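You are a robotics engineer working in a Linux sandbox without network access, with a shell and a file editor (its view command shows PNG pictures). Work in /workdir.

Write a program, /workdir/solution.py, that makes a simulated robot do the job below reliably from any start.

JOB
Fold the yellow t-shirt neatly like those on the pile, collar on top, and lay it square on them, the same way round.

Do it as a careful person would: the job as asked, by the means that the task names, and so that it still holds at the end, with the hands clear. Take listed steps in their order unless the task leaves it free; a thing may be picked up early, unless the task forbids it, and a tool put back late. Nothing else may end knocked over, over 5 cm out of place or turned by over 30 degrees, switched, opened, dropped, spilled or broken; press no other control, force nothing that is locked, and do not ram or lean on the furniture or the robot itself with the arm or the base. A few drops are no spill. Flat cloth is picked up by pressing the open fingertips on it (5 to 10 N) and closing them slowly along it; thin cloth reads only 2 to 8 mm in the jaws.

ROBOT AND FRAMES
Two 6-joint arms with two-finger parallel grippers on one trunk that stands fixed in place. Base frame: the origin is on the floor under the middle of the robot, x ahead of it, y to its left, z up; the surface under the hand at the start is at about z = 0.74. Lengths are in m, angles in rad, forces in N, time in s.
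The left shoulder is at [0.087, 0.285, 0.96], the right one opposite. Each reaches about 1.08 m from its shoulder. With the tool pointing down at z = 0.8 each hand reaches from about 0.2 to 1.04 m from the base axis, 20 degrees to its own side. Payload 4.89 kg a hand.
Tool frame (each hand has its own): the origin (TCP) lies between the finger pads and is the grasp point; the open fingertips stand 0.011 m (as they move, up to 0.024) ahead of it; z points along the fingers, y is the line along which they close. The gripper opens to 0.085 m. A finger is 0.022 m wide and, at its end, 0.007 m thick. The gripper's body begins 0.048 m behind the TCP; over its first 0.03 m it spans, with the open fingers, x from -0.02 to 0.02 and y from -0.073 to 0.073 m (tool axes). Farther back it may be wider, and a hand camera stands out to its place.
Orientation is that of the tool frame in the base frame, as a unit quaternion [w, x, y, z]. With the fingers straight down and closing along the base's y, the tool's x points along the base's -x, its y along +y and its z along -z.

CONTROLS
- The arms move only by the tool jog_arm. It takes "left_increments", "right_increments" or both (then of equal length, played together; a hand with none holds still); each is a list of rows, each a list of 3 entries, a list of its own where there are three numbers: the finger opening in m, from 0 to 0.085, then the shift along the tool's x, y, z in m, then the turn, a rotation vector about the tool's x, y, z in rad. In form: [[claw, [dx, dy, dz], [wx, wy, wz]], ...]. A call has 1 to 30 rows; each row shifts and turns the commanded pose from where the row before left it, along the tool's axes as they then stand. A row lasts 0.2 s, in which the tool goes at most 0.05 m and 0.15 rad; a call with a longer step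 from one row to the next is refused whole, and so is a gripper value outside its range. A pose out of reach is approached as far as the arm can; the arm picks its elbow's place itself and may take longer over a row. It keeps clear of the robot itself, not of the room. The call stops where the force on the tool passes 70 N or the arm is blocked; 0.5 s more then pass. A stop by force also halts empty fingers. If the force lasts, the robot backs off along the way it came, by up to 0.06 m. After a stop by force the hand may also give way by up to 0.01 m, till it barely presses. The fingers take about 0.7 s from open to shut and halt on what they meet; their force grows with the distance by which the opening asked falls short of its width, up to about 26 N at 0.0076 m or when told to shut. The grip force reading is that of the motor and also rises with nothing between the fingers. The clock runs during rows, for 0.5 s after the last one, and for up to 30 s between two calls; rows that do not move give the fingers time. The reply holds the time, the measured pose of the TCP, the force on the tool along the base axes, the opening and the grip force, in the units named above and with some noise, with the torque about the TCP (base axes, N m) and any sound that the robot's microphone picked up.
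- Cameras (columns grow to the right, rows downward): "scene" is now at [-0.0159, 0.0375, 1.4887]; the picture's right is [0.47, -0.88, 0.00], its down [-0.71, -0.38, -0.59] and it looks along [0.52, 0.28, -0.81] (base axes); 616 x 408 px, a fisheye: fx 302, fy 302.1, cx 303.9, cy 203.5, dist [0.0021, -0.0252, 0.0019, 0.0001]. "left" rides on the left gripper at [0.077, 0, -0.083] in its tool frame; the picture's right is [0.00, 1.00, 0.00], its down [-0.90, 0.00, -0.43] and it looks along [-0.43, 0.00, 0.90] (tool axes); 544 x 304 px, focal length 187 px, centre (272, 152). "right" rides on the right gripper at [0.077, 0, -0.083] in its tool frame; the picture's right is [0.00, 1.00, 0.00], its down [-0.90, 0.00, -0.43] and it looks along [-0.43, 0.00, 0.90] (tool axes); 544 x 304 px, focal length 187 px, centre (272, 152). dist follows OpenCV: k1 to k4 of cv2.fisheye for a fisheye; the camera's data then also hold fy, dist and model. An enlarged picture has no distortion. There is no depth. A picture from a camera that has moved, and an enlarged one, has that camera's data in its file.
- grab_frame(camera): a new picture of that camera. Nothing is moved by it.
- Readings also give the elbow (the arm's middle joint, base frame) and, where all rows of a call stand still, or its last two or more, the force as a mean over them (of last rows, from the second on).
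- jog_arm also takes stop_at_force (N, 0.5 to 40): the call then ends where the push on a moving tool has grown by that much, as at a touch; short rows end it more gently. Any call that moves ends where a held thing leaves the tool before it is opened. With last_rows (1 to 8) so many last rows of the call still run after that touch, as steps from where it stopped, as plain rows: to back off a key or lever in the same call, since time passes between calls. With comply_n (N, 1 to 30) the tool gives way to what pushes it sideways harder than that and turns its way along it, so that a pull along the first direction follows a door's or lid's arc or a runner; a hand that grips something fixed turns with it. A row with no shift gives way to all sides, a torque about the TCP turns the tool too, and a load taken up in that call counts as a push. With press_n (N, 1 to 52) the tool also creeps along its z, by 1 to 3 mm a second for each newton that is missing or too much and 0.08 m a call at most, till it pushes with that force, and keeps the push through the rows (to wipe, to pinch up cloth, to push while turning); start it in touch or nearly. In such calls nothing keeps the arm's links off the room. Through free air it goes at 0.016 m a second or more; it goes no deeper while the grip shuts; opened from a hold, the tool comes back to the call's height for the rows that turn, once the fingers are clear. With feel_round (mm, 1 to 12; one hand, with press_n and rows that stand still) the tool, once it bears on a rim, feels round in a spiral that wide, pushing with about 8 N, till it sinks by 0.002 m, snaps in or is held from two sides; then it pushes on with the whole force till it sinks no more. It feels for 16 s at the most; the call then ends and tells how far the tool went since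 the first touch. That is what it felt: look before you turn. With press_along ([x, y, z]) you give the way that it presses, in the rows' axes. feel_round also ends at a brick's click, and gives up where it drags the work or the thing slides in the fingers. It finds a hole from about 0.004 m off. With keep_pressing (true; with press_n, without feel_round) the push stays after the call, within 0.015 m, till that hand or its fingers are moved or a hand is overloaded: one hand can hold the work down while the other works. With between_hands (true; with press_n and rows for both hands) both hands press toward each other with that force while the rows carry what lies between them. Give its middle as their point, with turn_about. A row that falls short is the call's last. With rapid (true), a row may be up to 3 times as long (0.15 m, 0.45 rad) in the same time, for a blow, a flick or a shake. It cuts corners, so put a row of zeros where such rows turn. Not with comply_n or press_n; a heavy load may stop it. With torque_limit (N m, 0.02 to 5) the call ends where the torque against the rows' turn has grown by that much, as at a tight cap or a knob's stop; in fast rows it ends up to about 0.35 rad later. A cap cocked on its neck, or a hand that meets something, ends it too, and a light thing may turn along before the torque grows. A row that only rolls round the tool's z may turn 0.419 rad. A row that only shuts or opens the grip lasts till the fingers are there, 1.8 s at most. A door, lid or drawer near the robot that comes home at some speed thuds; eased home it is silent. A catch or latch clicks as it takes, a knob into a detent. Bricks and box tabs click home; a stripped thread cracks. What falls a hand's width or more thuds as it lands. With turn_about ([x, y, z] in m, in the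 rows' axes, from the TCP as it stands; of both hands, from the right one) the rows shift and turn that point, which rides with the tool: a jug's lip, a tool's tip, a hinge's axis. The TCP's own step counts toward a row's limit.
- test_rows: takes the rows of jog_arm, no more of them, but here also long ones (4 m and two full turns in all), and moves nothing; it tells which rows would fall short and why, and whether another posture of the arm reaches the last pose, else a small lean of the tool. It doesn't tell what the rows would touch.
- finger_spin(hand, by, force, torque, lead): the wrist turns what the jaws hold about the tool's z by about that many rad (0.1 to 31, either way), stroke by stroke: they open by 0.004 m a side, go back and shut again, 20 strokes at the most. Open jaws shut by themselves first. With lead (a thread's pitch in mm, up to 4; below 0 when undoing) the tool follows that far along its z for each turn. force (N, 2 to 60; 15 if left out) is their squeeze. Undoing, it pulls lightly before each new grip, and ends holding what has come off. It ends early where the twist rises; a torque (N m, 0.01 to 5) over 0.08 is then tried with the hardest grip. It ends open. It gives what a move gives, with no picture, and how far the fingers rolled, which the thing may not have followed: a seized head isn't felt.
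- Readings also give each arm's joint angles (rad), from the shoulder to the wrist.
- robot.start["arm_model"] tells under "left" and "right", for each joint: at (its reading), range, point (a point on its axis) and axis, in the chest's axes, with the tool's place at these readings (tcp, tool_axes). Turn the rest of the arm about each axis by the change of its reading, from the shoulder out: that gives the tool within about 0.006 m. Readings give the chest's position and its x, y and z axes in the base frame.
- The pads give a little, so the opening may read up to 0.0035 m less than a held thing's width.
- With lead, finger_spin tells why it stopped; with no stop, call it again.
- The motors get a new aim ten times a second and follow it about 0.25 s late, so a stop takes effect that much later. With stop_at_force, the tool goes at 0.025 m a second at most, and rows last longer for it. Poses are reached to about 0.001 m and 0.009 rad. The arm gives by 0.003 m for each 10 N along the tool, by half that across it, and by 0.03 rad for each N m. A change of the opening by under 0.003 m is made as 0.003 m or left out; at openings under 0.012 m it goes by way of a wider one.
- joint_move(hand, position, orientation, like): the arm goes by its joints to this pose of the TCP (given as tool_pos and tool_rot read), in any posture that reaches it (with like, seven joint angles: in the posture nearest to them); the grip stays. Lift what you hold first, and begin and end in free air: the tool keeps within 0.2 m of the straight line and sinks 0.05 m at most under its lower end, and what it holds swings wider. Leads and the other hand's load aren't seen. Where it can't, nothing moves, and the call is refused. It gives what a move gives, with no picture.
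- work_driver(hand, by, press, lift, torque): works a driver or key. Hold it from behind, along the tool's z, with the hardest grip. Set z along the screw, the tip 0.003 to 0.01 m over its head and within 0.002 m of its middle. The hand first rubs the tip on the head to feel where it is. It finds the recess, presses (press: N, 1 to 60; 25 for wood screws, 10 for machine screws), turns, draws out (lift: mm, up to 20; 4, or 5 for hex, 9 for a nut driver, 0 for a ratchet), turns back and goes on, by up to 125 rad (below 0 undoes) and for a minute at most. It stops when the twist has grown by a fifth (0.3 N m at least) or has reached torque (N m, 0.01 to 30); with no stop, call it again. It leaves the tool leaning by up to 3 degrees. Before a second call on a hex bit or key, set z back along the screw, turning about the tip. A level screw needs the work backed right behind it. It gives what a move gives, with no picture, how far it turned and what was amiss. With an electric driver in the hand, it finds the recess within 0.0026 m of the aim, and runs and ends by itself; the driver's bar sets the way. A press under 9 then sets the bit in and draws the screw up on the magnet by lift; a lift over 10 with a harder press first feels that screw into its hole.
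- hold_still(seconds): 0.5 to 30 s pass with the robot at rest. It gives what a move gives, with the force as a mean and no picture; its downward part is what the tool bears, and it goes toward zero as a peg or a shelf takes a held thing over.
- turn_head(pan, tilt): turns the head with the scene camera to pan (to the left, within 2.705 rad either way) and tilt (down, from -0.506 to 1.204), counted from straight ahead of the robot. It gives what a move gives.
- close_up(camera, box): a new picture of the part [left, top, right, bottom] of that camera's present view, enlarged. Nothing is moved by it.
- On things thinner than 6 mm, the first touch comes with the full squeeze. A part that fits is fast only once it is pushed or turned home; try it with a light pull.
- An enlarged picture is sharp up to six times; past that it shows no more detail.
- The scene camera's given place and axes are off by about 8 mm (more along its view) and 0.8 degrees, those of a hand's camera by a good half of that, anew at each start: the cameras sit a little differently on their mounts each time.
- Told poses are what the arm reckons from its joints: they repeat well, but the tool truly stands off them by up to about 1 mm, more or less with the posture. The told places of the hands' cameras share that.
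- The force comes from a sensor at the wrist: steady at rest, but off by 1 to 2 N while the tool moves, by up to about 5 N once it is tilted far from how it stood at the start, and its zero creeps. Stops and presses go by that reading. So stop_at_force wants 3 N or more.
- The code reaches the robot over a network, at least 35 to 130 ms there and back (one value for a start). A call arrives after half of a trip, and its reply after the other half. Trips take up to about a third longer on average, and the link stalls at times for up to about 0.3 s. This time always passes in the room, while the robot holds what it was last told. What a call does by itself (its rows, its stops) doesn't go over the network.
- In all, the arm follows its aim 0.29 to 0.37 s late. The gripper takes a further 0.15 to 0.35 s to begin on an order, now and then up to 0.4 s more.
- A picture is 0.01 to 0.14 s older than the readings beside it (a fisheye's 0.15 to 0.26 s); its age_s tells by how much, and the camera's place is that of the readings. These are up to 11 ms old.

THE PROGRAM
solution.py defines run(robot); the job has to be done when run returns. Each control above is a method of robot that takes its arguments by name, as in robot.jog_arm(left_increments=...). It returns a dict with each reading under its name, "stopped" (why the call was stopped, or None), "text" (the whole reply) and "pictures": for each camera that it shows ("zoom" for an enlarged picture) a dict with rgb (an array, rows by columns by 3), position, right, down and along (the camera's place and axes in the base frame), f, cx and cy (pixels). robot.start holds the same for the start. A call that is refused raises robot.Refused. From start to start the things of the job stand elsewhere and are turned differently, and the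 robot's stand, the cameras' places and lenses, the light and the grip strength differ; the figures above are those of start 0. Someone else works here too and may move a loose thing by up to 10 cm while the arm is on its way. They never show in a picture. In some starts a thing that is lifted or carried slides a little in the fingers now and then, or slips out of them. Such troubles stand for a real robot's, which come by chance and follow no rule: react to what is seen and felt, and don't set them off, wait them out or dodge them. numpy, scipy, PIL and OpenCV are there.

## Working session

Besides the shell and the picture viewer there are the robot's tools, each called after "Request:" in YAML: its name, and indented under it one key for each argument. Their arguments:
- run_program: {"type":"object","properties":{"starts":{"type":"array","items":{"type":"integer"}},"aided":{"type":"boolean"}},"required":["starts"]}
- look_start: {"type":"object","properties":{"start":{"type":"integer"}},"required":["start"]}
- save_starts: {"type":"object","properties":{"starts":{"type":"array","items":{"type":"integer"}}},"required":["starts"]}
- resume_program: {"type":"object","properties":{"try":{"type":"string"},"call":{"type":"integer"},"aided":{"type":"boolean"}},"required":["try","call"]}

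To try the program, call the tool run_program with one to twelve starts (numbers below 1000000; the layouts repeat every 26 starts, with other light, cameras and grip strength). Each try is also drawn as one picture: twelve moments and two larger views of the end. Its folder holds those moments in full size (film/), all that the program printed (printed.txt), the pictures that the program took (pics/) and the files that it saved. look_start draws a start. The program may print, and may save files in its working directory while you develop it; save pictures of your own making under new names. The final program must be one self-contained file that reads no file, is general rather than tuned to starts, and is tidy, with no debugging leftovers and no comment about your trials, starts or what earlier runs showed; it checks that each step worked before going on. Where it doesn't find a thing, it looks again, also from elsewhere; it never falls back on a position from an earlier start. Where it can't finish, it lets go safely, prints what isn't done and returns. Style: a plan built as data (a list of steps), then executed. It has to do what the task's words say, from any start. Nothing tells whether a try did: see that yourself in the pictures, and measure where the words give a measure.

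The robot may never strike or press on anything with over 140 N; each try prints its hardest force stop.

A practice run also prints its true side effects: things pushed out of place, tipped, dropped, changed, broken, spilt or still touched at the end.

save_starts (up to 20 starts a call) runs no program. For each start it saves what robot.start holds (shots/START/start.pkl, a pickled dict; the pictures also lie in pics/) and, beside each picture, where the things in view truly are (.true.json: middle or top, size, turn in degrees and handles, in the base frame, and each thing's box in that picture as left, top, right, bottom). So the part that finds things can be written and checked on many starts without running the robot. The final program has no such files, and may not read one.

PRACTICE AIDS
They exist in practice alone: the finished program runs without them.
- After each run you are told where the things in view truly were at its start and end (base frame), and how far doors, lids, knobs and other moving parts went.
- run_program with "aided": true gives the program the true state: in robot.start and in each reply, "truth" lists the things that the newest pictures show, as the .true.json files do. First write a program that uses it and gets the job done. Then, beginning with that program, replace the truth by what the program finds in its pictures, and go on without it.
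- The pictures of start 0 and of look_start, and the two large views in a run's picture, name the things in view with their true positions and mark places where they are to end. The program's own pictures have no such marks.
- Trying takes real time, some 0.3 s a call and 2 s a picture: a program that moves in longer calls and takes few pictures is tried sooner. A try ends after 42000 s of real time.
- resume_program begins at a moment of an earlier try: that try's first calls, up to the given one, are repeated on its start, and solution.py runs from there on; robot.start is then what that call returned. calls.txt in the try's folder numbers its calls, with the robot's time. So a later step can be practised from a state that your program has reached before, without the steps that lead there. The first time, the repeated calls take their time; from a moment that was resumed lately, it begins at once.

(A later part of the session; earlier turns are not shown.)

View /workdir/dev/v.png

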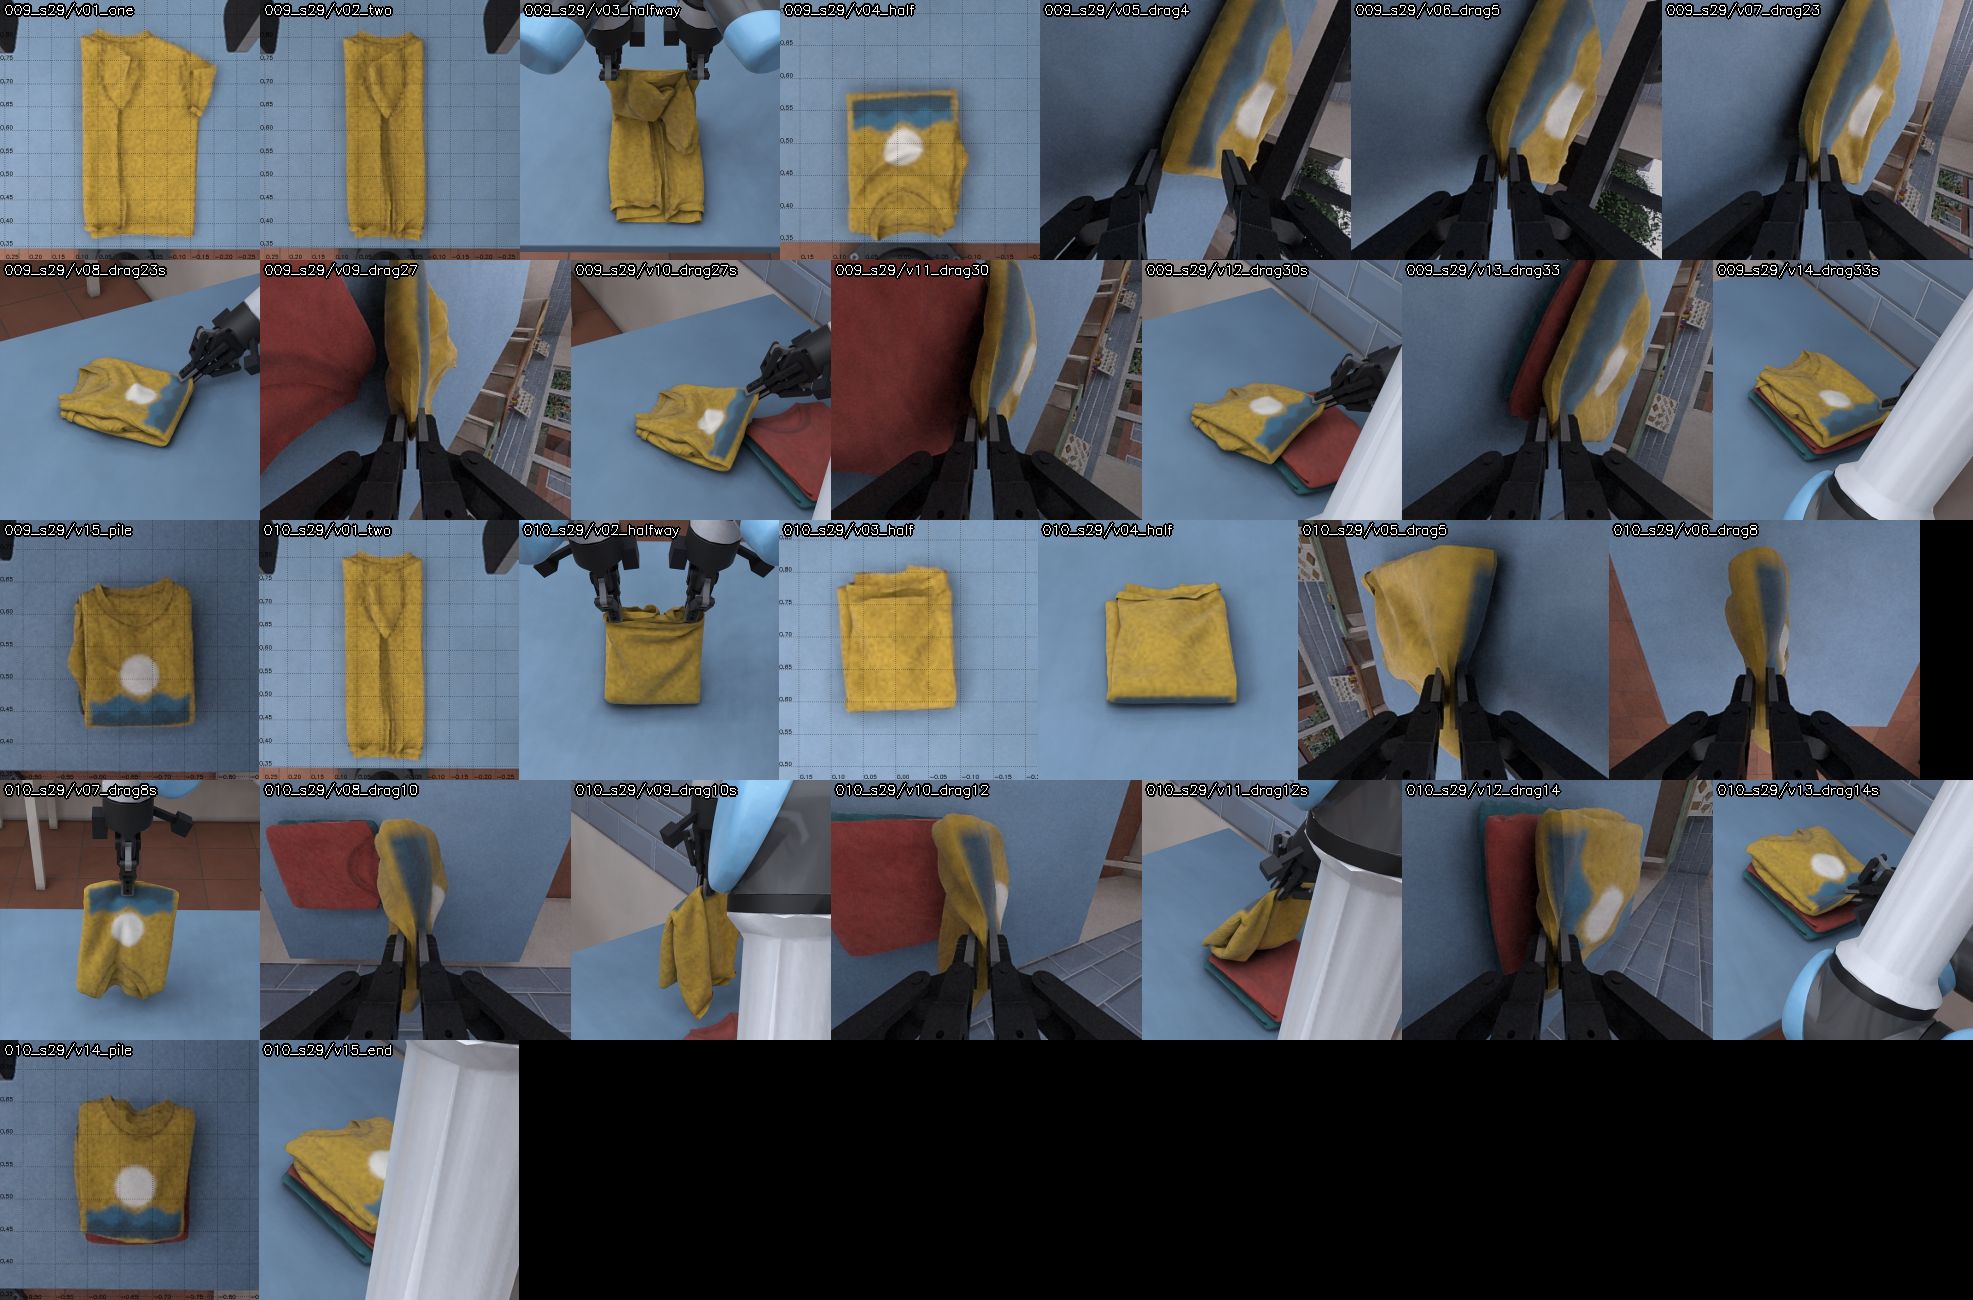

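```bash
cd /workdir && ls && wc -l src/* dev/*.py && cat build.sh && cat src/a_motion.py
```

```text
build.sh
dev
log.txt
pics
runs
shots
solution.py
src
start0
  286 src/a_motion.py
  150 src/b_vision.py
  193 src/c_shirt.py
  134 src/d_tracks.py
  352 src/e_job.py
  130 dev/base.py
    7 dev/cal.py
   27 dev/draw.py
    2 dev/dry.py
    1 dev/e1.py
   14 dev/folds.py
   30 dev/geo.py
   33 dev/lib.py
   17 dev/m.py
   31 dev/mine.py
    7 dev/o.py
   20 dev/pairs.py
   13 dev/sheet.py
   17 dev/sheet2.py
    8 dev/t1.py
   13 dev/t10.py
   18 dev/t11.py
    4 dev/t2.py
   13 dev/t3.py
   13 dev/t4.py
    7 dev/t5.py
   13 dev/t6.py
   16 dev/t7.py
   10 dev/t8.py
   22 dev/t9.py
   82 dev/tail.py
   17 dev/vs.py
   70 dev/x.py
   64 dev/y.py
   15 dev/zs.py
 1849 total
#!/bin/bash
# build.sh            -> the clean program
# build.sh dev [x.py] -> with the development tail (and an experiment)
cd /workdir
cat src/[a-e]_*.py > solution.py
if [ "$1" = dev ]; then cat dev/tail.py >> solution.py; [ -n "$2" ] && cat "$2" >> solution.py; fi
python3 -c "exec(open('solution.py').read()); print('built', len(open('solution.py').readlines()))"
import itertools
from collections import namedtuple

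import cv2
import numpy as np
from scipy.ndimage import gaussian_filter, gaussian_filter1d, map_coordinates, maximum_filter, maximum_filter1d
from scipy.spatial.transform import Rotation

TABLE_Z = 0.74
UP = np.array([0.0, 0.0, 1.0])
SIDE = {"left": 1, "right": -1}


class Trouble(Exception):
    """A step did not work."""


class Missed(Trouble):
    """The fingers got no hold, so the shirt lies as it did."""


def unit(v):
    return np.asarray(v, float) / max(np.linalg.norm(v), 1e-9)


def bearing(v):
    return np.arctan2(v[1], v[0])


def along(angle):
    return np.array([np.cos(angle), np.sin(angle)])


def left_of(v):
    return np.array([-v[1], v[0]])


def wrap(angle):
    return (angle + np.pi) % (2 * np.pi) - np.pi


class Frame:
    """A place on the table with a direction; u runs along it and v to its left."""

    def __init__(self, origin, direction):
        self.origin, self.u = np.asarray(origin, float), unit(direction)
        self.v = left_of(self.u)

    def place(self, u, v=0.0):
        return self.origin + np.multiply.outer(u, self.u) + np.multiply.outer(v, self.v)

    def measure(self, places):
        return (places - self.origin) @ self.u, (places - self.origin) @ self.v


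# ---------------------------------------------------------------- the arms
# A pose is [x, y, z, yaw, lean x, lean y, opening]: the place of the fingertips, the turn
# about the vertical, and the horizontal vector (rad) toward which the fingers lean.

FINGERTIP = 0.024
UPPER_ARM, FOREARM, WRIST_OFFSET, WRIST_LINK, HAND_LENGTH = 0.425, 0.392, 0.134, 0.1, 0.266
STRETCH, FOLD = 0.805, 0.17
ROLL_LIMIT = 2.95
FINGERS_DOWN = np.diag([-1.0, 1.0, -1.0])


def pose(xy, height, yaw, lean=(0, 0), opening=0.0):
    """Fingertips at xy and this high over the table."""
    return np.array([xy[0], xy[1], TABLE_Z + height, yaw, lean[0], lean[1], opening])


def jaw_yaw(closing):
    """The yaw at which the fingers close along this direction."""
    return bearing(closing) - np.pi / 2


def swing(lean):
    return Rotation.from_rotvec([lean[1], -lean[0], 0]).as_matrix()


def tool_axes(p):
    c, s = np.cos(p[3]), np.sin(p[3])
    return swing(p[4:6]) @ np.array([[c, -s, 0], [s, c, 0], [0, 0, 1]]) @ FINGERS_DOWN


def arm_base(hand):
    return np.array([0.06, 0.42 * SIDE[hand], 0.96])


class Posture:
    """How an arm stands, elbow up, when its hand is at a pose."""

    def __init__(self, hand, p):
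        self.hand, self.p, self.axes = hand, p, tool_axes(p)
        fingers = self.axes[:, 2]
        self.wrist = p[:3] - HAND_LENGTH * fingers
        d = self.wrist - arm_base(hand)
        out = np.sqrt(max(d[0] ** 2 + d[1] ** 2 - WRIST_OFFSET ** 2, 1e-6))
        self.heading = bearing(d) + SIDE[hand] * np.arctan2(WRIST_OFFSET, out)
        self.ahead = np.append(along(self.heading), 0)
        self.across = np.append(left_of(self.ahead), 0)
        self.link = unit(np.cross(fingers, self.across))
        self.span = np.array([out, d[2]]) - WRIST_LINK * np.array([self.link @ self.ahead, self.link[2]])
        self.stretch = np.hypot(*self.span)
        self.strain = max(0, self.stretch - STRETCH, FOLD - self.stretch)
        back = -self.axes[:, 0]
        roll = np.arctan2(np.cross(back, self.link) @ fingers, self.link @ back)
        self.roll = p[3] - self.heading + wrap(roll - p[3] + self.heading)

    def spheres(self):
        """The arm as rows of centre and radius; the last two rows are the fingers."""
        inward = -SIDE[self.hand] * self.across
        d = np.clip(self.stretch, 0.05, UPPER_ARM + FOREARM - 1e-4)
        rise = bearing(self.span) + np.arccos((UPPER_ARM ** 2 + d ** 2 - FOREARM ** 2) / (2 * UPPER_ARM * d))
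        base = arm_base(self.hand)
        elbow = base + UPPER_ARM * (np.cos(rise) * self.ahead + np.sin(rise) * UP)
        knuckle = self.wrist - WRIST_LINK * self.link
        x, y, z = self.axes.T
        tip, half = self.p[:3], 0.036 + 0.2 * self.p[6]
        links = [(base + 0.138 * inward, elbow + 0.138 * inward, 0.055, 8),
                 (elbow + 0.02 * inward, elbow + 0.15 * inward, 0.057, 4),
                 (elbow, knuckle - 0.127 * inward, 0.04, 10),
                 (knuckle - 0.147 * inward, knuckle, 0.042, 5),
                 (knuckle, self.wrist + 0.01 * self.link, 0.042, 4),
                 (self.wrist - 0.02 * z, tip - 0.125 * z, 0.042, 6),
                 (tip - 0.12 * z + 0.06 * x, tip - 0.115 * z + 0.085 * x, 0.03, 2),
                 (tip - 0.14 * z - 0.04 * x, tip - 0.12 * z - 0.04 * x, 0.02, 2),
                 (tip - 0.08 * z - half * y, tip - 0.08 * z + half * y, 0.02, 4),
                 (tip - 0.02 * z - self.p[6] / 2 * y, tip - 0.02 * z + self.p[6] / 2 * y, 0.013, 2)]
        return np.vstack([np.column_stack([np.linspace(a, b, n), np.full(n, r)]) for a, b, r, n in links])


def within_reach(hand, p):
    """The pose with the least added lean that lets the arm reach it, its fingertips not below the table."""
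    outward = unit(p[:2] - arm_base(hand)[:2]) * (-1 if Posture(hand, p).stretch < FOLD else 1)
    best, least = p, np.inf
    for extra in np.arange(0, 1.25, 0.04):
        q = p.copy()
        q[4:6] += extra * outward
        strain = Posture(hand, q).strain
        if strain < least:
            best, least = q, strain
        if strain == 0:
            break
    best[2] = max(best[2], TABLE_Z + 0.001 + abs(tool_axes(best)[2, :2]) @ [0.011, 0.014])
    return best


def gap_between(a, b):
    return (np.linalg.norm(a[:, None, :3] - b[None, :, :3], axis=2) - a[:, None, 3] - b[None, :, 3]).min()


def fill_in(start, tracks, step):
    """Poses at even, short steps through the tracks (hand: poses), the hands keeping time."""
    rows = {hand: [start[hand]] for hand in tracks}
    for targets in zip(*tracks.values()):
        count = 1
        for hand, q in zip(tracks, targets):
            p = rows[hand][-1]
            turn = Rotation.from_matrix(tool_axes(p).T @ tool_axes(q)).magnitude()
            turn = max(turn, abs(q[3] - p[3]))
            count = max(count, (np.linalg.norm(q[:3] - p[:3]) + FINGERTIP * turn) / step, turn / 0.125)
        for hand, q in zip(tracks, targets):
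            between = np.linspace(rows[hand][-1], q, int(np.ceil(count)) + 1)[1:]
            between[:, 6] = q[6]
            rows[hand].extend(between)
    return {hand: poses[1:] for hand, poses in rows.items()}


class Arms:
    """Moves the hands through poses, clear of each other and of the room."""

    def __init__(self, robot):
        self.robot = robot
        self.wall = None
        self.at = {}
        self.take_readings(robot.start)
        for hand in SIDE:
            self.at[hand][6] = min(self.width[hand], 0.085) if self.width[hand] > 0.015 else 0.0

    def take_readings(self, reply):
        self.reply = reply
        self.width = {hand: reply[hand + "_grip_width"] for hand in SIDE}
        for hand in SIDE:
            w, x, y, z = reply[hand + "_tool_rot"]
            axes = Rotation.from_quat([x, y, z, w]).as_matrix()
            lean = unit(axes[:2, 2]) * np.arccos(np.clip(-axes[2, 2], -1, 1))
            yaw = bearing(-(swing(lean).T @ axes)[:, 0])
            opening = self.at[hand][6] if hand in self.at else 0.0
            p = np.r_[reply[hand + "_tool_pos"] + FINGERTIP * axes[:, 2], yaw, lean, opening]
            p[3] -= 2 * np.pi * np.round(Posture(hand, p).roll / (2 * np.pi))
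            self.at[hand] = p

    def move(self, tracks, step=0.045):
        """Play the tracks (hand: poses); raise Trouble where the robot stops short."""
        tracks = {hand: [within_reach(hand, p) for p in poses] for hand, poses in tracks.items()}
        rows = fill_in(self.at, tracks, step)
        steps = {hand: self.increments(self.at[hand], poses) for hand, poses in rows.items()}
        for first in range(0, len(next(iter(rows.values()))), 30):
            part = {hand: poses[first:first + 30] for hand, poses in rows.items()}
            reply = self.robot.jog_arm(**{hand + "_increments": steps[hand][first:first + 30] for hand in part})
            for hand, poses in part.items():
                self.at[hand][6] = poses[-1][6]
            self.take_readings(reply)
            if reply["stopped"]:
                raise Trouble(f"the move was stopped: {reply['stopped']}")
            for hand, poses in part.items():
                if np.linalg.norm(self.at[hand][:3] - poses[-1][:3]) > 0.015:
                    raise Trouble(f"the {hand} hand fell short")
                if abs(reply[hand + "_wrist_force"][2]) > 3:
                    self.at[hand] = poses[-1].copy()  # in touch the arm gives, but its aim stays

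    @staticmethod
    def increments(start, poses):
        rows = []
        for p, q in zip([start] + poses, poses):
            a, b = tool_axes(p), tool_axes(q)
            shift = a.T @ (q[:3] - FINGERTIP * b[:, 2] - p[:3] + FINGERTIP * a[:, 2])
            rows.append([float(q[6]), shift.tolist(), Rotation.from_matrix(a.T @ b).as_rotvec().tolist()])
        return rows

    def fault(self, poses):
        """How far (m, roughly) these poses of both hands are from being safe and reachable."""
        postures = [Posture(hand, p) for hand, p in poses.items()]
        bodies = [posture.spheres() for posture in postures]
        total = max(0, 0.03 - gap_between(*bodies))
        for posture, body in zip(postures, bodies):
            total += posture.strain + 0.1 * max(0, abs(posture.roll) - ROLL_LIMIT)
            total += max(0, TABLE_Z + 0.003 - (body[:-2, 2] - body[:-2, 3]).min())
            if self.wall is not None:
                point, normal = self.wall
                total += max(0, ((body[12:, :2] - point) @ normal + body[12:, 3]).max())
        return total

    def rest_pose(self, hand):
        return pose([0.36, 0.31 * SIDE[hand]], 0.26, 0.0, opening=self.at[hand][6])

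    def assign(self, tracks, hands=None):
        """Choose for each track the hand and the way round that suit it best."""
        choices = []
        for chosen in [hands] if hands else itertools.permutations(SIDE, len(tracks)):
            variants = []
            for hand, track in zip(chosen, tracks):
                reached = np.array([within_reach(hand, p) for p in track])
                rolls = [Posture(hand, p).roll for p in reached]
                turns = (max(rolls) + min(rolls)) / 2 / np.pi
                variants.append([reached - np.eye(7)[3] * np.pi * k for k in (np.floor(turns), np.floor(turns) + 1)])
            for option in itertools.product(*variants):
                option = dict(zip(chosen, option))
                resting = {hand: self.rest_pose(hand) for hand in SIDE}
                fault = max(self.fault({**resting, **dict(zip(option, poses))}) for poses in zip(*option.values()))
                effort = sum(np.linalg.norm(poses[:, 4:6], axis=1).mean()
                             + 0.1 * abs(Posture(hand, poses[0]).roll)
                             + np.linalg.norm(poses[:, :2] - arm_base(hand)[:2], axis=1).mean()
                             for hand, poses in option.items())
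                choices.append((100 * fault + effort, fault, option))
        _, fault, option = min(choices, key=lambda choice: choice[0])
        return option, fault

    def travel(self, goals, staying=()):
        """Go through free air to the goals; a hand without one goes to rest, unless it is staying."""
        rest = {hand: self.rest_pose(hand) for hand in SIDE if hand not in staying}
        goals = {hand: within_reach(hand, p) for hand, p in {**rest, **goals}.items()}
        singly = [[{hand: goals[hand]} for hand in order] for order in itertools.permutations(goals)]
        routes = [[goals]] + singly
        routes += [[{hand: rest[hand]}] + route for hand in rest for route in routes]
        routes += [[{hand: rest[hand]} for hand in order] + route
                   for order in itertools.permutations(rest) for route in [[goals]] + singly]
        best, least = None, np.inf
        for route in routes:
            now, fault = dict(self.at), 0
            for leg in route:
                rows = fill_in(now, {hand: [p] for hand, p in leg.items()}, 0.045)
                for poses in zip(*rows.values()):
                    now.update(zip(rows, poses))
                    fault = max(fault, self.fault(now))
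            if fault < least - 0.002:
                best, least = route, fault
            if least < 0.004:
                break
        if least > 0.025:
            raise Trouble("no clear way for the arms")
        for leg in best:
            leg = {hand: [p] for hand, p in leg.items() if np.abs(p - self.at[hand]).max() > 0.012}
            if leg:
                self.move(leg)
```

```bash
cd /workdir && cat src/b_vision.py
```

```text
# ---------------------------------------------------------------- pictures

SPACING = 0.002


def project(picture, points):
    """Column and row at which a picture shows these points."""
    x, y, z = np.moveaxis((points - picture["position"]) @ camera_axes(picture).T, -1, 0)
    if picture.get("model") == "fisheye":
        radius = np.hypot(x, y) + 1e-9
        angle = np.minimum(np.arctan2(radius, z), 1.5)
        scale = angle * np.polyval([*picture["dist"][::-1], 1], angle ** 2) / radius
    else:
        scale = 1 / np.maximum(z, 1e-3)
    return picture["cx"] + picture["f"] * scale * x, picture["cy"] + picture.get("fy", picture["f"]) * scale * y


def camera_axes(picture):
    return np.array([picture[axis] for axis in ("right", "down", "along")])


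def mount_error(picture, tcp, axes, opening):
    """How far a hand's camera is from its told place, along its own axes, by where it sees the dark finger pads."""
    shade = np.log(cv2.GaussianBlur(picture["rgb"].astype(np.float32).sum(2), (0, 0), 0.6) + 30)
    rim = np.vstack([[[0.008 * s, 0.011, 0, 1], [-0.011, 0.011 * s - 0.004, -1, 0]]
                     for s in np.linspace(-1, 1, 7)])  # x and z on a pad's rim, and the way out of it

    def shade_at(margin, shifts):
        pads = [np.insert(rim[:, :2] + margin * rim[:, 2:], 1, side * opening / 2, axis=1) for side in (1, -1)]
        points = tcp + np.vstack(pads) @ axes.T - (shifts @ camera_axes(picture))[:, None]
        return map_coordinates(shade, project(picture, points)[::-1], order=1)

    best = np.zeros(3)
    for step, count, margin, least in ((0.002, 12, 0.003, 0.55), (0.0004, 10, 0.001, 0.3)):
        shifts = best + step * np.array(list(itertools.product(range(-count, count + 1), repeat=3)))
        contrast = np.tanh(shade_at(margin, shifts) - shade_at(-margin, shifts)).mean(1)
        if contrast.max() < least:
            return None
        best = shifts[np.argmax(contrast)]
    return best


def grown(mask, cells):
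    """The mask grown by so many cells, or shrunk by a negative number."""
    if cells < 0:
        return ~grown(~mask, -cells)
    return cv2.distanceTransform((~mask).astype(np.uint8), cv2.DIST_L2, cv2.DIST_MASK_PRECISE) <= cells


def border(mask):
    """The outer border of the mask's largest patch, anticlockwise, as columns and rows."""
    contours, _ = cv2.findContours(mask.astype(np.uint8), cv2.RETR_EXTERNAL, cv2.CHAIN_APPROX_NONE)
    if not contours:
        return np.zeros((0, 2), np.int32)
    return max(contours, key=cv2.contourArea)[::-1, 0]


def largest_patch(mask, convex=False):
    """The mask's largest patch with its holes filled."""
    patch, cells = np.zeros(mask.shape, np.uint8), border(mask)
    if len(cells):
        cv2.fillPoly(patch, [cv2.convexHull(cells.copy()) if convex else cells.copy()], 1)
    return patch > 0


class Map:
    """Pictures redrawn as one view from straight above; columns run along x and rows along y."""

    def __init__(self, pictures, centre, half, height=0.004, cell=0.0015):
        self.pictures, self.height, self.cell = pictures, height, cell
        self.corner = np.asarray(centre, float) - half
        ticks = np.arange(0, 2 * half, cell)
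        self.xy = self.corner + np.dstack(np.meshgrid(ticks, ticks))
        points = np.dstack([self.xy, np.full(self.xy.shape[:2], TABLE_Z + height)])
        total, weights = np.zeros(points.shape, np.float32), np.zeros(points.shape[:2], np.float32)
        for picture in pictures:
            column, row = (a.astype(np.float32) for a in project(picture, points))
            rows, columns = picture["rgb"].shape[:2]
            margin = np.minimum(np.minimum(column, columns - 1 - column), np.minimum(row, rows - 1 - row))
            weight = (np.maximum(margin, 0) / 100) ** 4
            total += weight[..., None] * cv2.remap(picture["rgb"], column, row, cv2.INTER_CUBIC)
            weights += weight
        self.seen = weights > 0
        self.rgb = total / np.maximum(weights, 1e-20)[..., None]
        red, green, blue = np.moveaxis(cv2.GaussianBlur(self.rgb, (0, 0), 0.7), 2, 0)
        self.yellow = (green - blue > 0.28 * green + 2) & (green > 0.62 * red)
        self.red = (red > 1.5 * green + 5) & (red > 1.4 * blue)
        self.blue = (blue > 1.06 * red) & (blue > 50)
        self.pale = ~self.yellow & (blue < 1.04 * red) & (blue > 0.8 * red) & (red > 90)

    def at(self, layer, xy):
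        """What a layer holds at these places; beyond the map, what it holds at its rim."""
        cells = np.round((np.asarray(xy) - self.corner) / self.cell).astype(int).clip(0, len(layer) - 1)
        return layer[cells[..., 1], cells[..., 0]]

    def grown(self, mask, distance):
        return grown(mask, distance / self.cell)

    def area(self, mask):
        return mask.sum() * self.cell ** 2

    def seams(self, cloth):
        """Thin dark lines on the cloth, from 0 (none) to 1 (plain)."""
        shade = np.log(np.maximum(self.rgb[..., 0] + self.rgb[..., 1], 0) + 5)
        xx, yy, xy = (gaussian_filter(shade, 0.0016 / self.cell, order) for order in ((0, 2), (2, 0), (1, 1)))
        valley = (xx + yy) / 2 + np.hypot((xx - yy) / 2, xy)
        inner = self.grown(cloth, -0.004)
        grain = np.median(abs(xx - yy)[inner]) if inner.any() else 1.0
        return maximum_filter(np.clip((valley / grain - 2.5) / 2.5, 0, 1) * inner, 3)

    def outline(self, mask):
        """The border of a patch as evenly spaced places, anticlockwise."""
        places = gaussian_filter1d(self.corner + self.cell * border(mask), 1.0, axis=0, mode="wrap")
        places = np.vstack([places, places[:1]])
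        run = np.r_[0, np.cumsum(np.linalg.norm(np.diff(places, axis=0), axis=1))]
        return np.column_stack([np.interp(np.arange(0, run[-1], SPACING), run, c) for c in places.T])


class Room:
    """The table top, the heap and the pile, from a wide view."""

    def __init__(self, pictures):
        self.map = view = Map(pictures, [0.8, 0.0], 1.2, height=0.0, cell=0.005)
        top = largest_patch(view.grown(view.grown(view.blue & (view.xy[..., 0] > 0.15), -0.02), 0.02))
        self.table = largest_patch(view.grown(view.grown(top, 0.25), -0.25)) & largest_patch(top, convex=True)
        inside = view.grown(self.table, -0.015)
        shirt, pile = (largest_patch(view.grown(view.grown(mask & inside, -0.01), 0.01))
                       for mask in (view.yellow, view.red))
        self.shirt, self.pile = (self.place_of(mask, least) for mask, least in ((shirt, 0.006), (pile, 0.02)))

    def place_of(self, mask, least_area, height=0.04):
        if self.map.area(mask) < least_area:
            return None
        eye = np.array(self.map.pictures[0]["position"])
        return eye[:2] + (self.map.xy[mask].mean(0) - eye[:2]) * (1 - height / (eye[2] - TABLE_Z))

    def clearance(self, places):
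        """How far each place is from the table's edge and from the pile."""
        edge = cv2.distanceTransform(self.table.astype(np.uint8), cv2.DIST_L2, 5) * self.map.cell
        edge -= cv2.distanceTransform((~self.table).astype(np.uint8), cv2.DIST_L2, 5) * self.map.cell
        return np.minimum(self.map.at(edge, places), np.linalg.norm(places - self.pile, axis=-1) - 0.19)

    def work_place(self):
        """Where the middle of the hem should lie, with the shirt spread away from the robot."""
        spread = np.array([[x, side * y] for x, y in ((0, 0.16), (0.3, 0.23), (0.45, 0.2)) for side in (1, -1)])
        places = np.dstack(np.meshgrid(np.arange(0.36, 0.7, 0.01), np.arange(-0.3, 0.3, 0.01))).reshape(-1, 2)
        shortfall = np.maximum(0.035 - self.clearance(places[:, None] + spread).min(1), 0)
        return places[np.argmin(20 * shortfall + places[:, 0] + 0.3 * abs(places[:, 1]))]
```

```bash
cd /workdir && cat src/c_shirt.py src/d_tracks.py
```

```text
# ---------------------------------------------------------------- the shirt and the pile

LENGTH, HALF_WIDTH = 0.43, 0.157
# The top edge from a neck point to the sleeve's end: run along it, drop, distance from the middle.
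TOP_EDGE = np.array([[0.0, 0.0, 0.052], [0.105, 0.045, 0.147], [0.22, 0.115, 0.237]])


def neckline(view, seams, frame, half_width, depths):
    """How plainly the two arcs of a front neckline show below the frame's origin, from 0 to 1."""
    sweep = np.linspace(-0.9, 0.9, 41)
    best = 0.0
    for depth, skew, power in itertools.product(depths, np.linspace(-0.012, 0.012, 7), (2, 2.6)):
        sag = 1 - abs(sweep) ** power
        arcs = [frame.place(-(depth + rib) * sag, (half_width + 0.8 * rib) * sweep + skew * sag) for rib in (0, 0.015)]
        best = max(best, view.at(seams, np.vstack(arcs)).mean())
    return best


def straight_line(x, y):
    """Slope and offset of the line that most of these points follow."""
    first, second = np.triu_indices(len(x), max(len(x) // 4, 1))
    slope = np.median((y[second] - y[first]) / (x[second] - x[first]))
    return slope, np.median(y - slope * x)


class Collar:
    """A hollow of the outline between two corners, and how much it looks like the collar."""

    def __init__(self, shirt, right, left):
        view, outline = shirt.view, shirt.outline
        self.ends = {1: left, -1: right}
        chord = outline[left] - outline[right]
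        width = np.linalg.norm(chord)
        self.frame = Frame((outline[left] + outline[right]) / 2, -left_of(chord))
        steps = (left - right) % len(outline)
        middle = (right + np.arange(steps // 6, steps - steps // 6)) % len(outline)
        rib = max(view.at(shirt.seams, outline[middle] - depth * shirt.normals[middle]).mean()
                  for depth in np.arange(0.009, 0.0175, 0.001))
        self.likeness = rib - 20 * max(0, abs(width - 0.102) - 0.008)
        u, v = self.frame.measure(view.xy)
        chest = view.pale & view.grown(shirt.mask, 0.01) & (abs(u + 0.135) < 0.05) & (abs(v) < 0.05)
        self.face_up = (view.area(view.grown(chest, -0.004)) > 0.0003
                        or neckline(view, shirt.seams, self.frame, width / 2, np.arange(0.04, 0.075, 0.003)) > 0.46)


class Shirt:
    """The shirt as one view from above shows it."""

    def __init__(self, view, mask):
        self.view, self.mask, self.area = view, mask, view.area(mask)
        self.cells = view.xy[mask]
        self.middle = self.cells.mean(0)
        self.seams = view.seams(mask & view.yellow)
        self.outline = view.outline(mask)
        tangents = np.roll(self.outline, -5, 0) - np.roll(self.outline, 5, 0)
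        self.normals = -left_of(tangents.T).T / np.maximum(np.linalg.norm(tangents, axis=1), 1e-9)[:, None]

    def flaps(self):
        """What sticks out of the shirt, as tip and outward direction, the largest first."""
        view = self.view
        bulk = view.grown(view.grown(self.mask, -0.04), 0.04)
        if not bulk.any():
            bulk = view.grown(self.mask, -0.015)
        reach = cv2.distanceTransform((~bulk).astype(np.uint8), cv2.DIST_L2, 5) * view.cell
        count, labels = cv2.connectedComponents((self.mask & (reach > 0.003)).astype(np.uint8))
        found = []
        for label in range(1, count):
            flap = labels == label
            tip = view.xy[flap & (reach > reach[flap].max() - 0.003)].mean(0)
            near = self.cells[np.linalg.norm(self.cells - tip, axis=1) < 0.05]
            found.append((reach[flap].sum(), tip, unit(tip - near.mean(0))))
        return [(tip, outward) for _, tip, outward in sorted(found, key=lambda flap: -flap[0])]

    def hollows(self):
        """Pairs of outline indices: two corners, a collar's width apart, with a hollow between them."""
        outline, count = self.outline, len(self.outline)
        before, after = outline - np.roll(outline, 5, 0), np.roll(outline, -5, 0) - outline
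        bend = wrap(bearing(after.T) - bearing(before.T))
        corners = np.flatnonzero((bend > 0.3) & (bend == maximum_filter1d(bend, 9, mode="wrap")))
        for first, second in itertools.permutations(corners, 2):
            steps, chord = (second - first) % count, outline[second] - outline[first]
            width = np.linalg.norm(chord)
            if 0.08 < width < 0.125 and steps * SPACING < 1.5 * width:
                depth = (outline[(first + np.arange(steps)) % count] - outline[first]) @ left_of(chord / width)
                if depth.min() > -0.002 and 0.004 < depth.max() < 0.04:
                    yield first, second

    def collar(self):
        """The collar, if it lies free at the outline."""
        best = max((Collar(self, *ends) for ends in self.hollows()), key=lambda c: c.likeness, default=None)
        return best if best and best.likeness > 0.75 else None

    def edge_pinch(self, index, inset):
        """The place a little inside the outline at this index, and the outward direction there."""
        index %= len(self.outline)
        return self.outline[index] - inset * self.normals[index], self.normals[index]

    def extent(self, frame, side, stations, band=0.005):
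        """How far the cloth reaches to one side of the frame's axis at each station along it."""
        u, v = frame.measure(self.cells)
        return np.array([np.max(side * v[abs(u - station) < band], initial=-1.0) for station in stations])

    def side_edge(self, frame, side, stations):
        """The straight line that one side mostly follows, as slope and offset in the frame."""
        return straight_line(stations, side * self.extent(frame, side, stations))


class Spread:
    """How nearly the shirt lies like a flat one, seen from its collar."""

    def __init__(self, shirt, collar):
        u, v = collar.frame.measure(shirt.outline)
        corners = [shirt.outline[np.argmax(side * v - u)] for side in (1, -1)]
        hem, across = np.mean(corners, 0), corners[0] - corners[1]
        self.frame = frame = Frame(hem, collar.frame.origin - hem)
        self.length = np.linalg.norm(collar.frame.origin - hem)
        self.hem_width = np.linalg.norm(across)
        self.skew = abs(unit(across) @ frame.u)
        self.tilt = abs(collar.frame.v @ frame.u)
        self.body = {side: shirt.extent(frame, side, np.arange(0.03, 0.24, 0.01)).min() for side in (1, -1)}
        self.sleeve = {side: shirt.extent(frame, side, np.arange(0.26, 0.39, 0.01)).max() for side in (1, -1)}
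        ends = Frame(hem, frame.v)
        self.shoulder = {side: self.length - shirt.extent(ends, -1, [0.105 * side])[0] for side in (1, -1)}
        u, v = frame.measure(shirt.view.xy)
        panel = (abs(v) < 0.085) & (u > 0.04) & (u < self.length - 0.05)
        self.creases = np.mean(shirt.seams[panel] > 0.9) if panel.any() else 1.0
        self.hanging_free = self.length > 0.39 and self.hem_width > 0.2 and self.skew < 0.3 and shirt.area > 0.09

    def flaw(self):
        """The worst departure from lying flat; up to 1 is good enough to fold."""
        return max(abs(self.length - LENGTH) / 0.022,
                   (2 * HALF_WIDTH - self.hem_width) / 0.035, self.skew / 0.1, self.tilt / 0.15,
                   (HALF_WIDTH - min(self.body.values())) / 0.025, max(self.shoulder.values()) / 0.045,
                   self.creases / 0.04)


class Pack:
    """The folded shirt as a rectangle; its frame lies in its middle and points about along the direction."""

    def __init__(self, shirt, direction):
        self.shirt = shirt
        hull = cv2.convexHull(shirt.outline.astype(np.float32))[:, 0]
        frame = Frame(hull.mean(0), direction)
        for _ in range(2):
            u = frame.measure(hull)[0]
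            stations = np.linspace(u.min() + 0.03, u.max() - 0.03, 15)
            (slope, left), (other_slope, right) = (shirt.side_edge(frame, side, stations) for side in (1, -1))
            frame = Frame(frame.place((u.min() + u.max()) / 2, (left + right) / 2),
                          frame.u + (slope + other_slope) / 2 * frame.v)
        u, v = frame.measure(hull)
        self.frame, self.length, self.width = frame, np.ptp(u), left - right
        self.sticking_out = abs(v).max() - self.width / 2
        self.fill = cv2.contourArea(hull) / (self.length * np.ptp(v))

    def flaw(self, pile):
        """The worst departure from a shirt of the pile; up to 1 is neat."""
        return max(abs(self.length - pile.length) / 0.025, abs(self.width - pile.width) / 0.025,
                   self.sticking_out / 0.018, (1 - self.fill) / 0.18)


class Pile:
    """The folded shirt on top of the pile; its frame points from its middle to its collar."""

    def __init__(self, pictures, near, top=None):
        self.top = top or self.height_by_parallax(pictures, near)
        view = Map(pictures[-1:], near, 0.3, self.top - 0.008)
        mask = self.patch(view, near)
        if view.area(mask) < 0.025 or (mask & view.grown(~view.seen, 0.005)).any():
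            raise Trouble("the pile is not in full view")
        centre, sides, angle = cv2.minAreaRect(view.outline(mask).astype(np.float32))
        self.width, self.length = sorted(sides)
        axis = along(np.radians(angle + 90 * (sides[1] > sides[0])))
        seams = view.seams(mask)
        self.scores = [max(neckline(view, seams, Frame(centre + (self.length / 2 - setback) * way, way), half_width,
                                    np.arange(0.03, 0.07, 0.003))
                           for setback in (0, 0.008) for half_width in (0.04, 0.045, 0.05)) for way in (axis, -axis)]
        self.frame = Frame(centre, axis if self.scores[0] > self.scores[1] else -axis)
        self.pictures = pictures

    @staticmethod
    def patch(view, near):
        red = view.red & view.grown(view.grown(view.blue, 0.16), -0.16) & (np.linalg.norm(view.xy - near, axis=2) < 0.27)
        return largest_patch(view.grown(view.grown(red, -0.006), 0.006))

    def height_by_parallax(self, pictures, near):
        """The height at which the pictures agree best about where the pile is."""
        heights, misfits = np.arange(0.01, 0.12, 0.004), []
        for height in heights:
            first, second = (self.patch(Map([picture], near, 0.3, height, 0.003), near) for picture in pictures)
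            misfits.append((first ^ second).sum() / max((first | second).sum(), 1))
        return heights[np.argmin(misfits)] + 0.008


# ---------------------------------------------------------------- ways of handling cloth
# A track is one hand's list of poses: it hovers, takes hold, carries, lets go and rises.

BITE = 0.026


def view_pose(hand, spot, height=0.0, distance=0.35):
    """The most upright pose from which the hand's camera has this spot in the middle of its free view."""
    outward = unit(spot - arm_base(hand)[:2])
    poses = [pose(spot - distance * np.sin(lean) * outward, height + distance * np.cos(lean), 0, lean * outward, 0.085)
             for lean in np.arange(0, 1.2, 0.05)]
    return min(poses, key=lambda p: Posture(hand, p).strain)


def pinch(place, yaw, opening, lean=(0, 0), floor=0.0):
    """Set the open fingertips on the cloth and close them along it."""
    down = [pose(place, floor + height, yaw, lean, opening) for height in (0.13, 0.02, 0.001)]
    return down + [pose(place, floor + 0.001, yaw, lean)]


def release(place, height, yaw, onward, lean=(0, 0), opening=0.025):
    """Set the cloth down, open, and wipe its pinched edge flat on the way out."""
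    return [pose(place, height, yaw, lean), pose(place, height, yaw, lean, opening),
            pose(place + onward, height + 0.015, yaw, lean, opening), pose(place + onward, 0.13, yaw, lean, opening)]


def drag_out(tip, outward, floor, line, turn, height):
    """Let the shirt hang from one tip, turned by so much, then draw it out along the line."""
    grip, yaw = tip - 0.01 * outward, jaw_yaw(left_of(outward))
    turned = yaw + turn
    return [pinch(grip, yaw, 0.04, floor=floor)
            + [pose(grip - 0.03 * outward, 0.24, yaw), pose((grip + line.origin) / 2, 0.4, yaw + turn / 2),
               pose(line.origin, height, turned), pose(line.origin, 0.42, turned),
               pose(line.place(0.15), 0.26, turned), pose(line.place(0.41), 0.04, turned)]
            + release(line.place(0.44), 0.012, turned, 0.02 * line.u, opening=0.04)]


def lay_out(shirt, collar, runs, target, spread):
    """Let the shirt hang from its top edge, held so far from each neck point, and draw it out face down."""
    flip = -1 if collar.face_up else 1
    turn = wrap(bearing(target.u) - bearing(flip * collar.frame.u))
    tracks = []
    for side, run in runs.items():
        inset = 0.008 if run < 0.03 else 0.012
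        grip, outward = shirt.edge_pinch(collar.ends[side] + side * round(run / SPACING), inset)
        toe = wrap(bearing(outward) - bearing(collar.frame.u))
        if run < 0.03:
            toe = 0.2 * side
        yaw = jaw_yaw(collar.frame.u) + toe
        drop, half_span = (np.interp(run, TOP_EDGE[:, 0], TOP_EDGE[:, k]) for k in (1, 2))
        half_span, length = half_span - 0.3 * inset, LENGTH - drop - inset
        end_yaw = yaw + turn - toe + flip * side * (0.2 if run < 0.03 else 0.4)
        track = pinch(grip, yaw, 0.03, -spread * side * collar.frame.v)
        start = collar.frame.measure(grip)
        for part, height in ((0, 0.1), (0.35, 0.27), (0.7, 0.38), (1, 0.46)):
            between = Frame((1 - part) * collar.frame.origin + part * target.origin,
                            along(bearing(collar.frame.u) + part * turn))
            place = between.place((1 - part) * start[0], (1 - part) * start[1] + part * side * half_span)
            track.append(pose(place, height - part * drop, yaw + part * (end_yaw - yaw), -spread * side * between.v))
        v, lean = flip * side * half_span, -spread * flip * side * target.v
        track += [pose(target.place(u, v), height, end_yaw, lean)
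                  for u, height in ((0, length + 0.01), (0.12, length - 0.1), (length - 0.05, 0.05))]
        tracks.append(track + release(target.place(length, v), 0.012, end_yaw, 0.025 * target.u, lean))
    return tracks


def fold_over(edge, inward, depth):
    """Carry an edge in an arch over a fold line that lies so deep inside it."""
    grip, yaw, reach = edge + 0.012 * inward, jaw_yaw(inward), depth - 0.012
    arch = [pose(grip + reach * (1 - np.cos(angle)) * inward, 0.003 + 0.0045 * angle + 0.7 * reach * np.sin(angle), yaw)
            for angle in np.pi * np.array([0.2, 0.4, 0.6, 0.8])]
    return pinch(grip, yaw, 0.03) + arch + release(grip + 2 * reach * inward, 0.017, yaw, 0.025 * inward)


def fold_hem_up(strip, travel, spread):
    """Both hands carry the hem of the strip so far toward the collar."""
    tracks, yaw = [], jaw_yaw(strip.u)
    for side in (1, -1):
        path, lean = Frame(strip.place(0.018, 0.058 * side), strip.u), -spread * side * strip.v
        arch = [(0.02, 0.05, 0), (0.375 * travel, 0.425 * travel, 0), (0.575 * travel, 0.45 * travel, 0),
                (travel - 0.04, 0.085, 0.1)]
        tracks.append(pinch(path.origin, yaw, 0.042, lean)
                      + [pose(path.place(u), height, yaw, lean - back * strip.u) for u, height, back in arch]
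                      + release(path.place(travel), 0.03, yaw, 0.03 * strip.u, lean - 0.2 * strip.u))
    return tracks


def scoop(edge, floor=0.0):
    """Slide one finger under the fold at the frame's origin and close on all layers."""
    lean, opening, yaw = 0.9, 0.05, jaw_yaw(edge.u)
    height = floor + (opening / 2 + 0.007) * np.sin(lean)
    way_in = [(-0.05, 0.1), (-0.05, 0), (-0.025, 0), (0, 0)]
    return ([pose(edge.place(BITE + u), height + rise, yaw, lean * edge.u, opening) for u, rise in way_in]
            + [pose(edge.place(BITE), height, yaw, lean * edge.u)])


def pointing(hand, place, height, yaw, heading, lean):
    """The reachable pose that comes nearest to leaning so far toward the heading, with level fingertips."""
    choices = sorted(itertools.product(np.arange(-0.75, 0.76, 0.05), lean + np.arange(-1.3, 1.4, 0.05)),
                     key=lambda choice: 2.5 * abs(choice[0]) + abs(choice[1] - lean))
    for swerve, tilt in choices:
        p = pose(place, height, yaw + swerve, tilt * along(heading + swerve))
        if -0.4 < tilt < 1.3 - 0.25 * (height < 0.1) and Posture(hand, p).strain == 0:
            return p
    return None


def turn_onto_pile(hand, edge, floor, goal, top, turn):
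    """Lift the folded shirt by its fold, turn it about, and draw it out face up, its fold at the goal."""
    yaw, heading = jaw_yaw(edge.u), bearing(goal.u)
    descent = [(0.28, 0.235, 0), (0.22, 0.203, 0.1), (0.14, 0.138, 0.45), (0.066, 0.068, 0.8), (BITE, 0.02, 0.9)]

    def held(u, height, lean):
        return pointing(hand, goal.place(u), top + height, yaw + turn, heading, lean)

    farthest = next((u for u in np.arange(0.28, 0.03, -0.01) if held(u + 0.01, 0.235, 0) is not None), None)
    if farthest is None:
        return None
    short = max(0.23 - farthest, 0)
    way = [(min(u - short, farthest), height, lean) for u, height, lean in descent]
    if short:  # laid down short of the goal, it is pushed past it and drawn back smooth
        way += [(u, 0.02, 0.9) for u in np.arange(BITE - short + 0.015, BITE + 0.035, 0.015)] + [(BITE, 0.02, 0.9)]
    way += [(BITE, 0.02, 0.9), (BITE - 0.05, 0.023, 0.9), (BITE - 0.05, 0.13, 0.5)]
    laying = [held(*point) for point in way]
    if any(p is None for p in laying):
        return None
    for p in laying[-3:]:
        p[6] = 0.035
    lifted = edge.place(BITE + 0.14)
    lifting = [pose(edge.place(BITE + u), floor + height, yaw, lean * edge.u)
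               for u, height, lean in ((0.02, 0.1, 0.7), (0.08, 0.19, 0.3), (0.14, 0.25, 0))]
    return [scoop(edge, floor) + lifting + [pose((lifted + laying[0][:2]) / 2, top + 0.25, yaw + turn / 2)] + laying]
```

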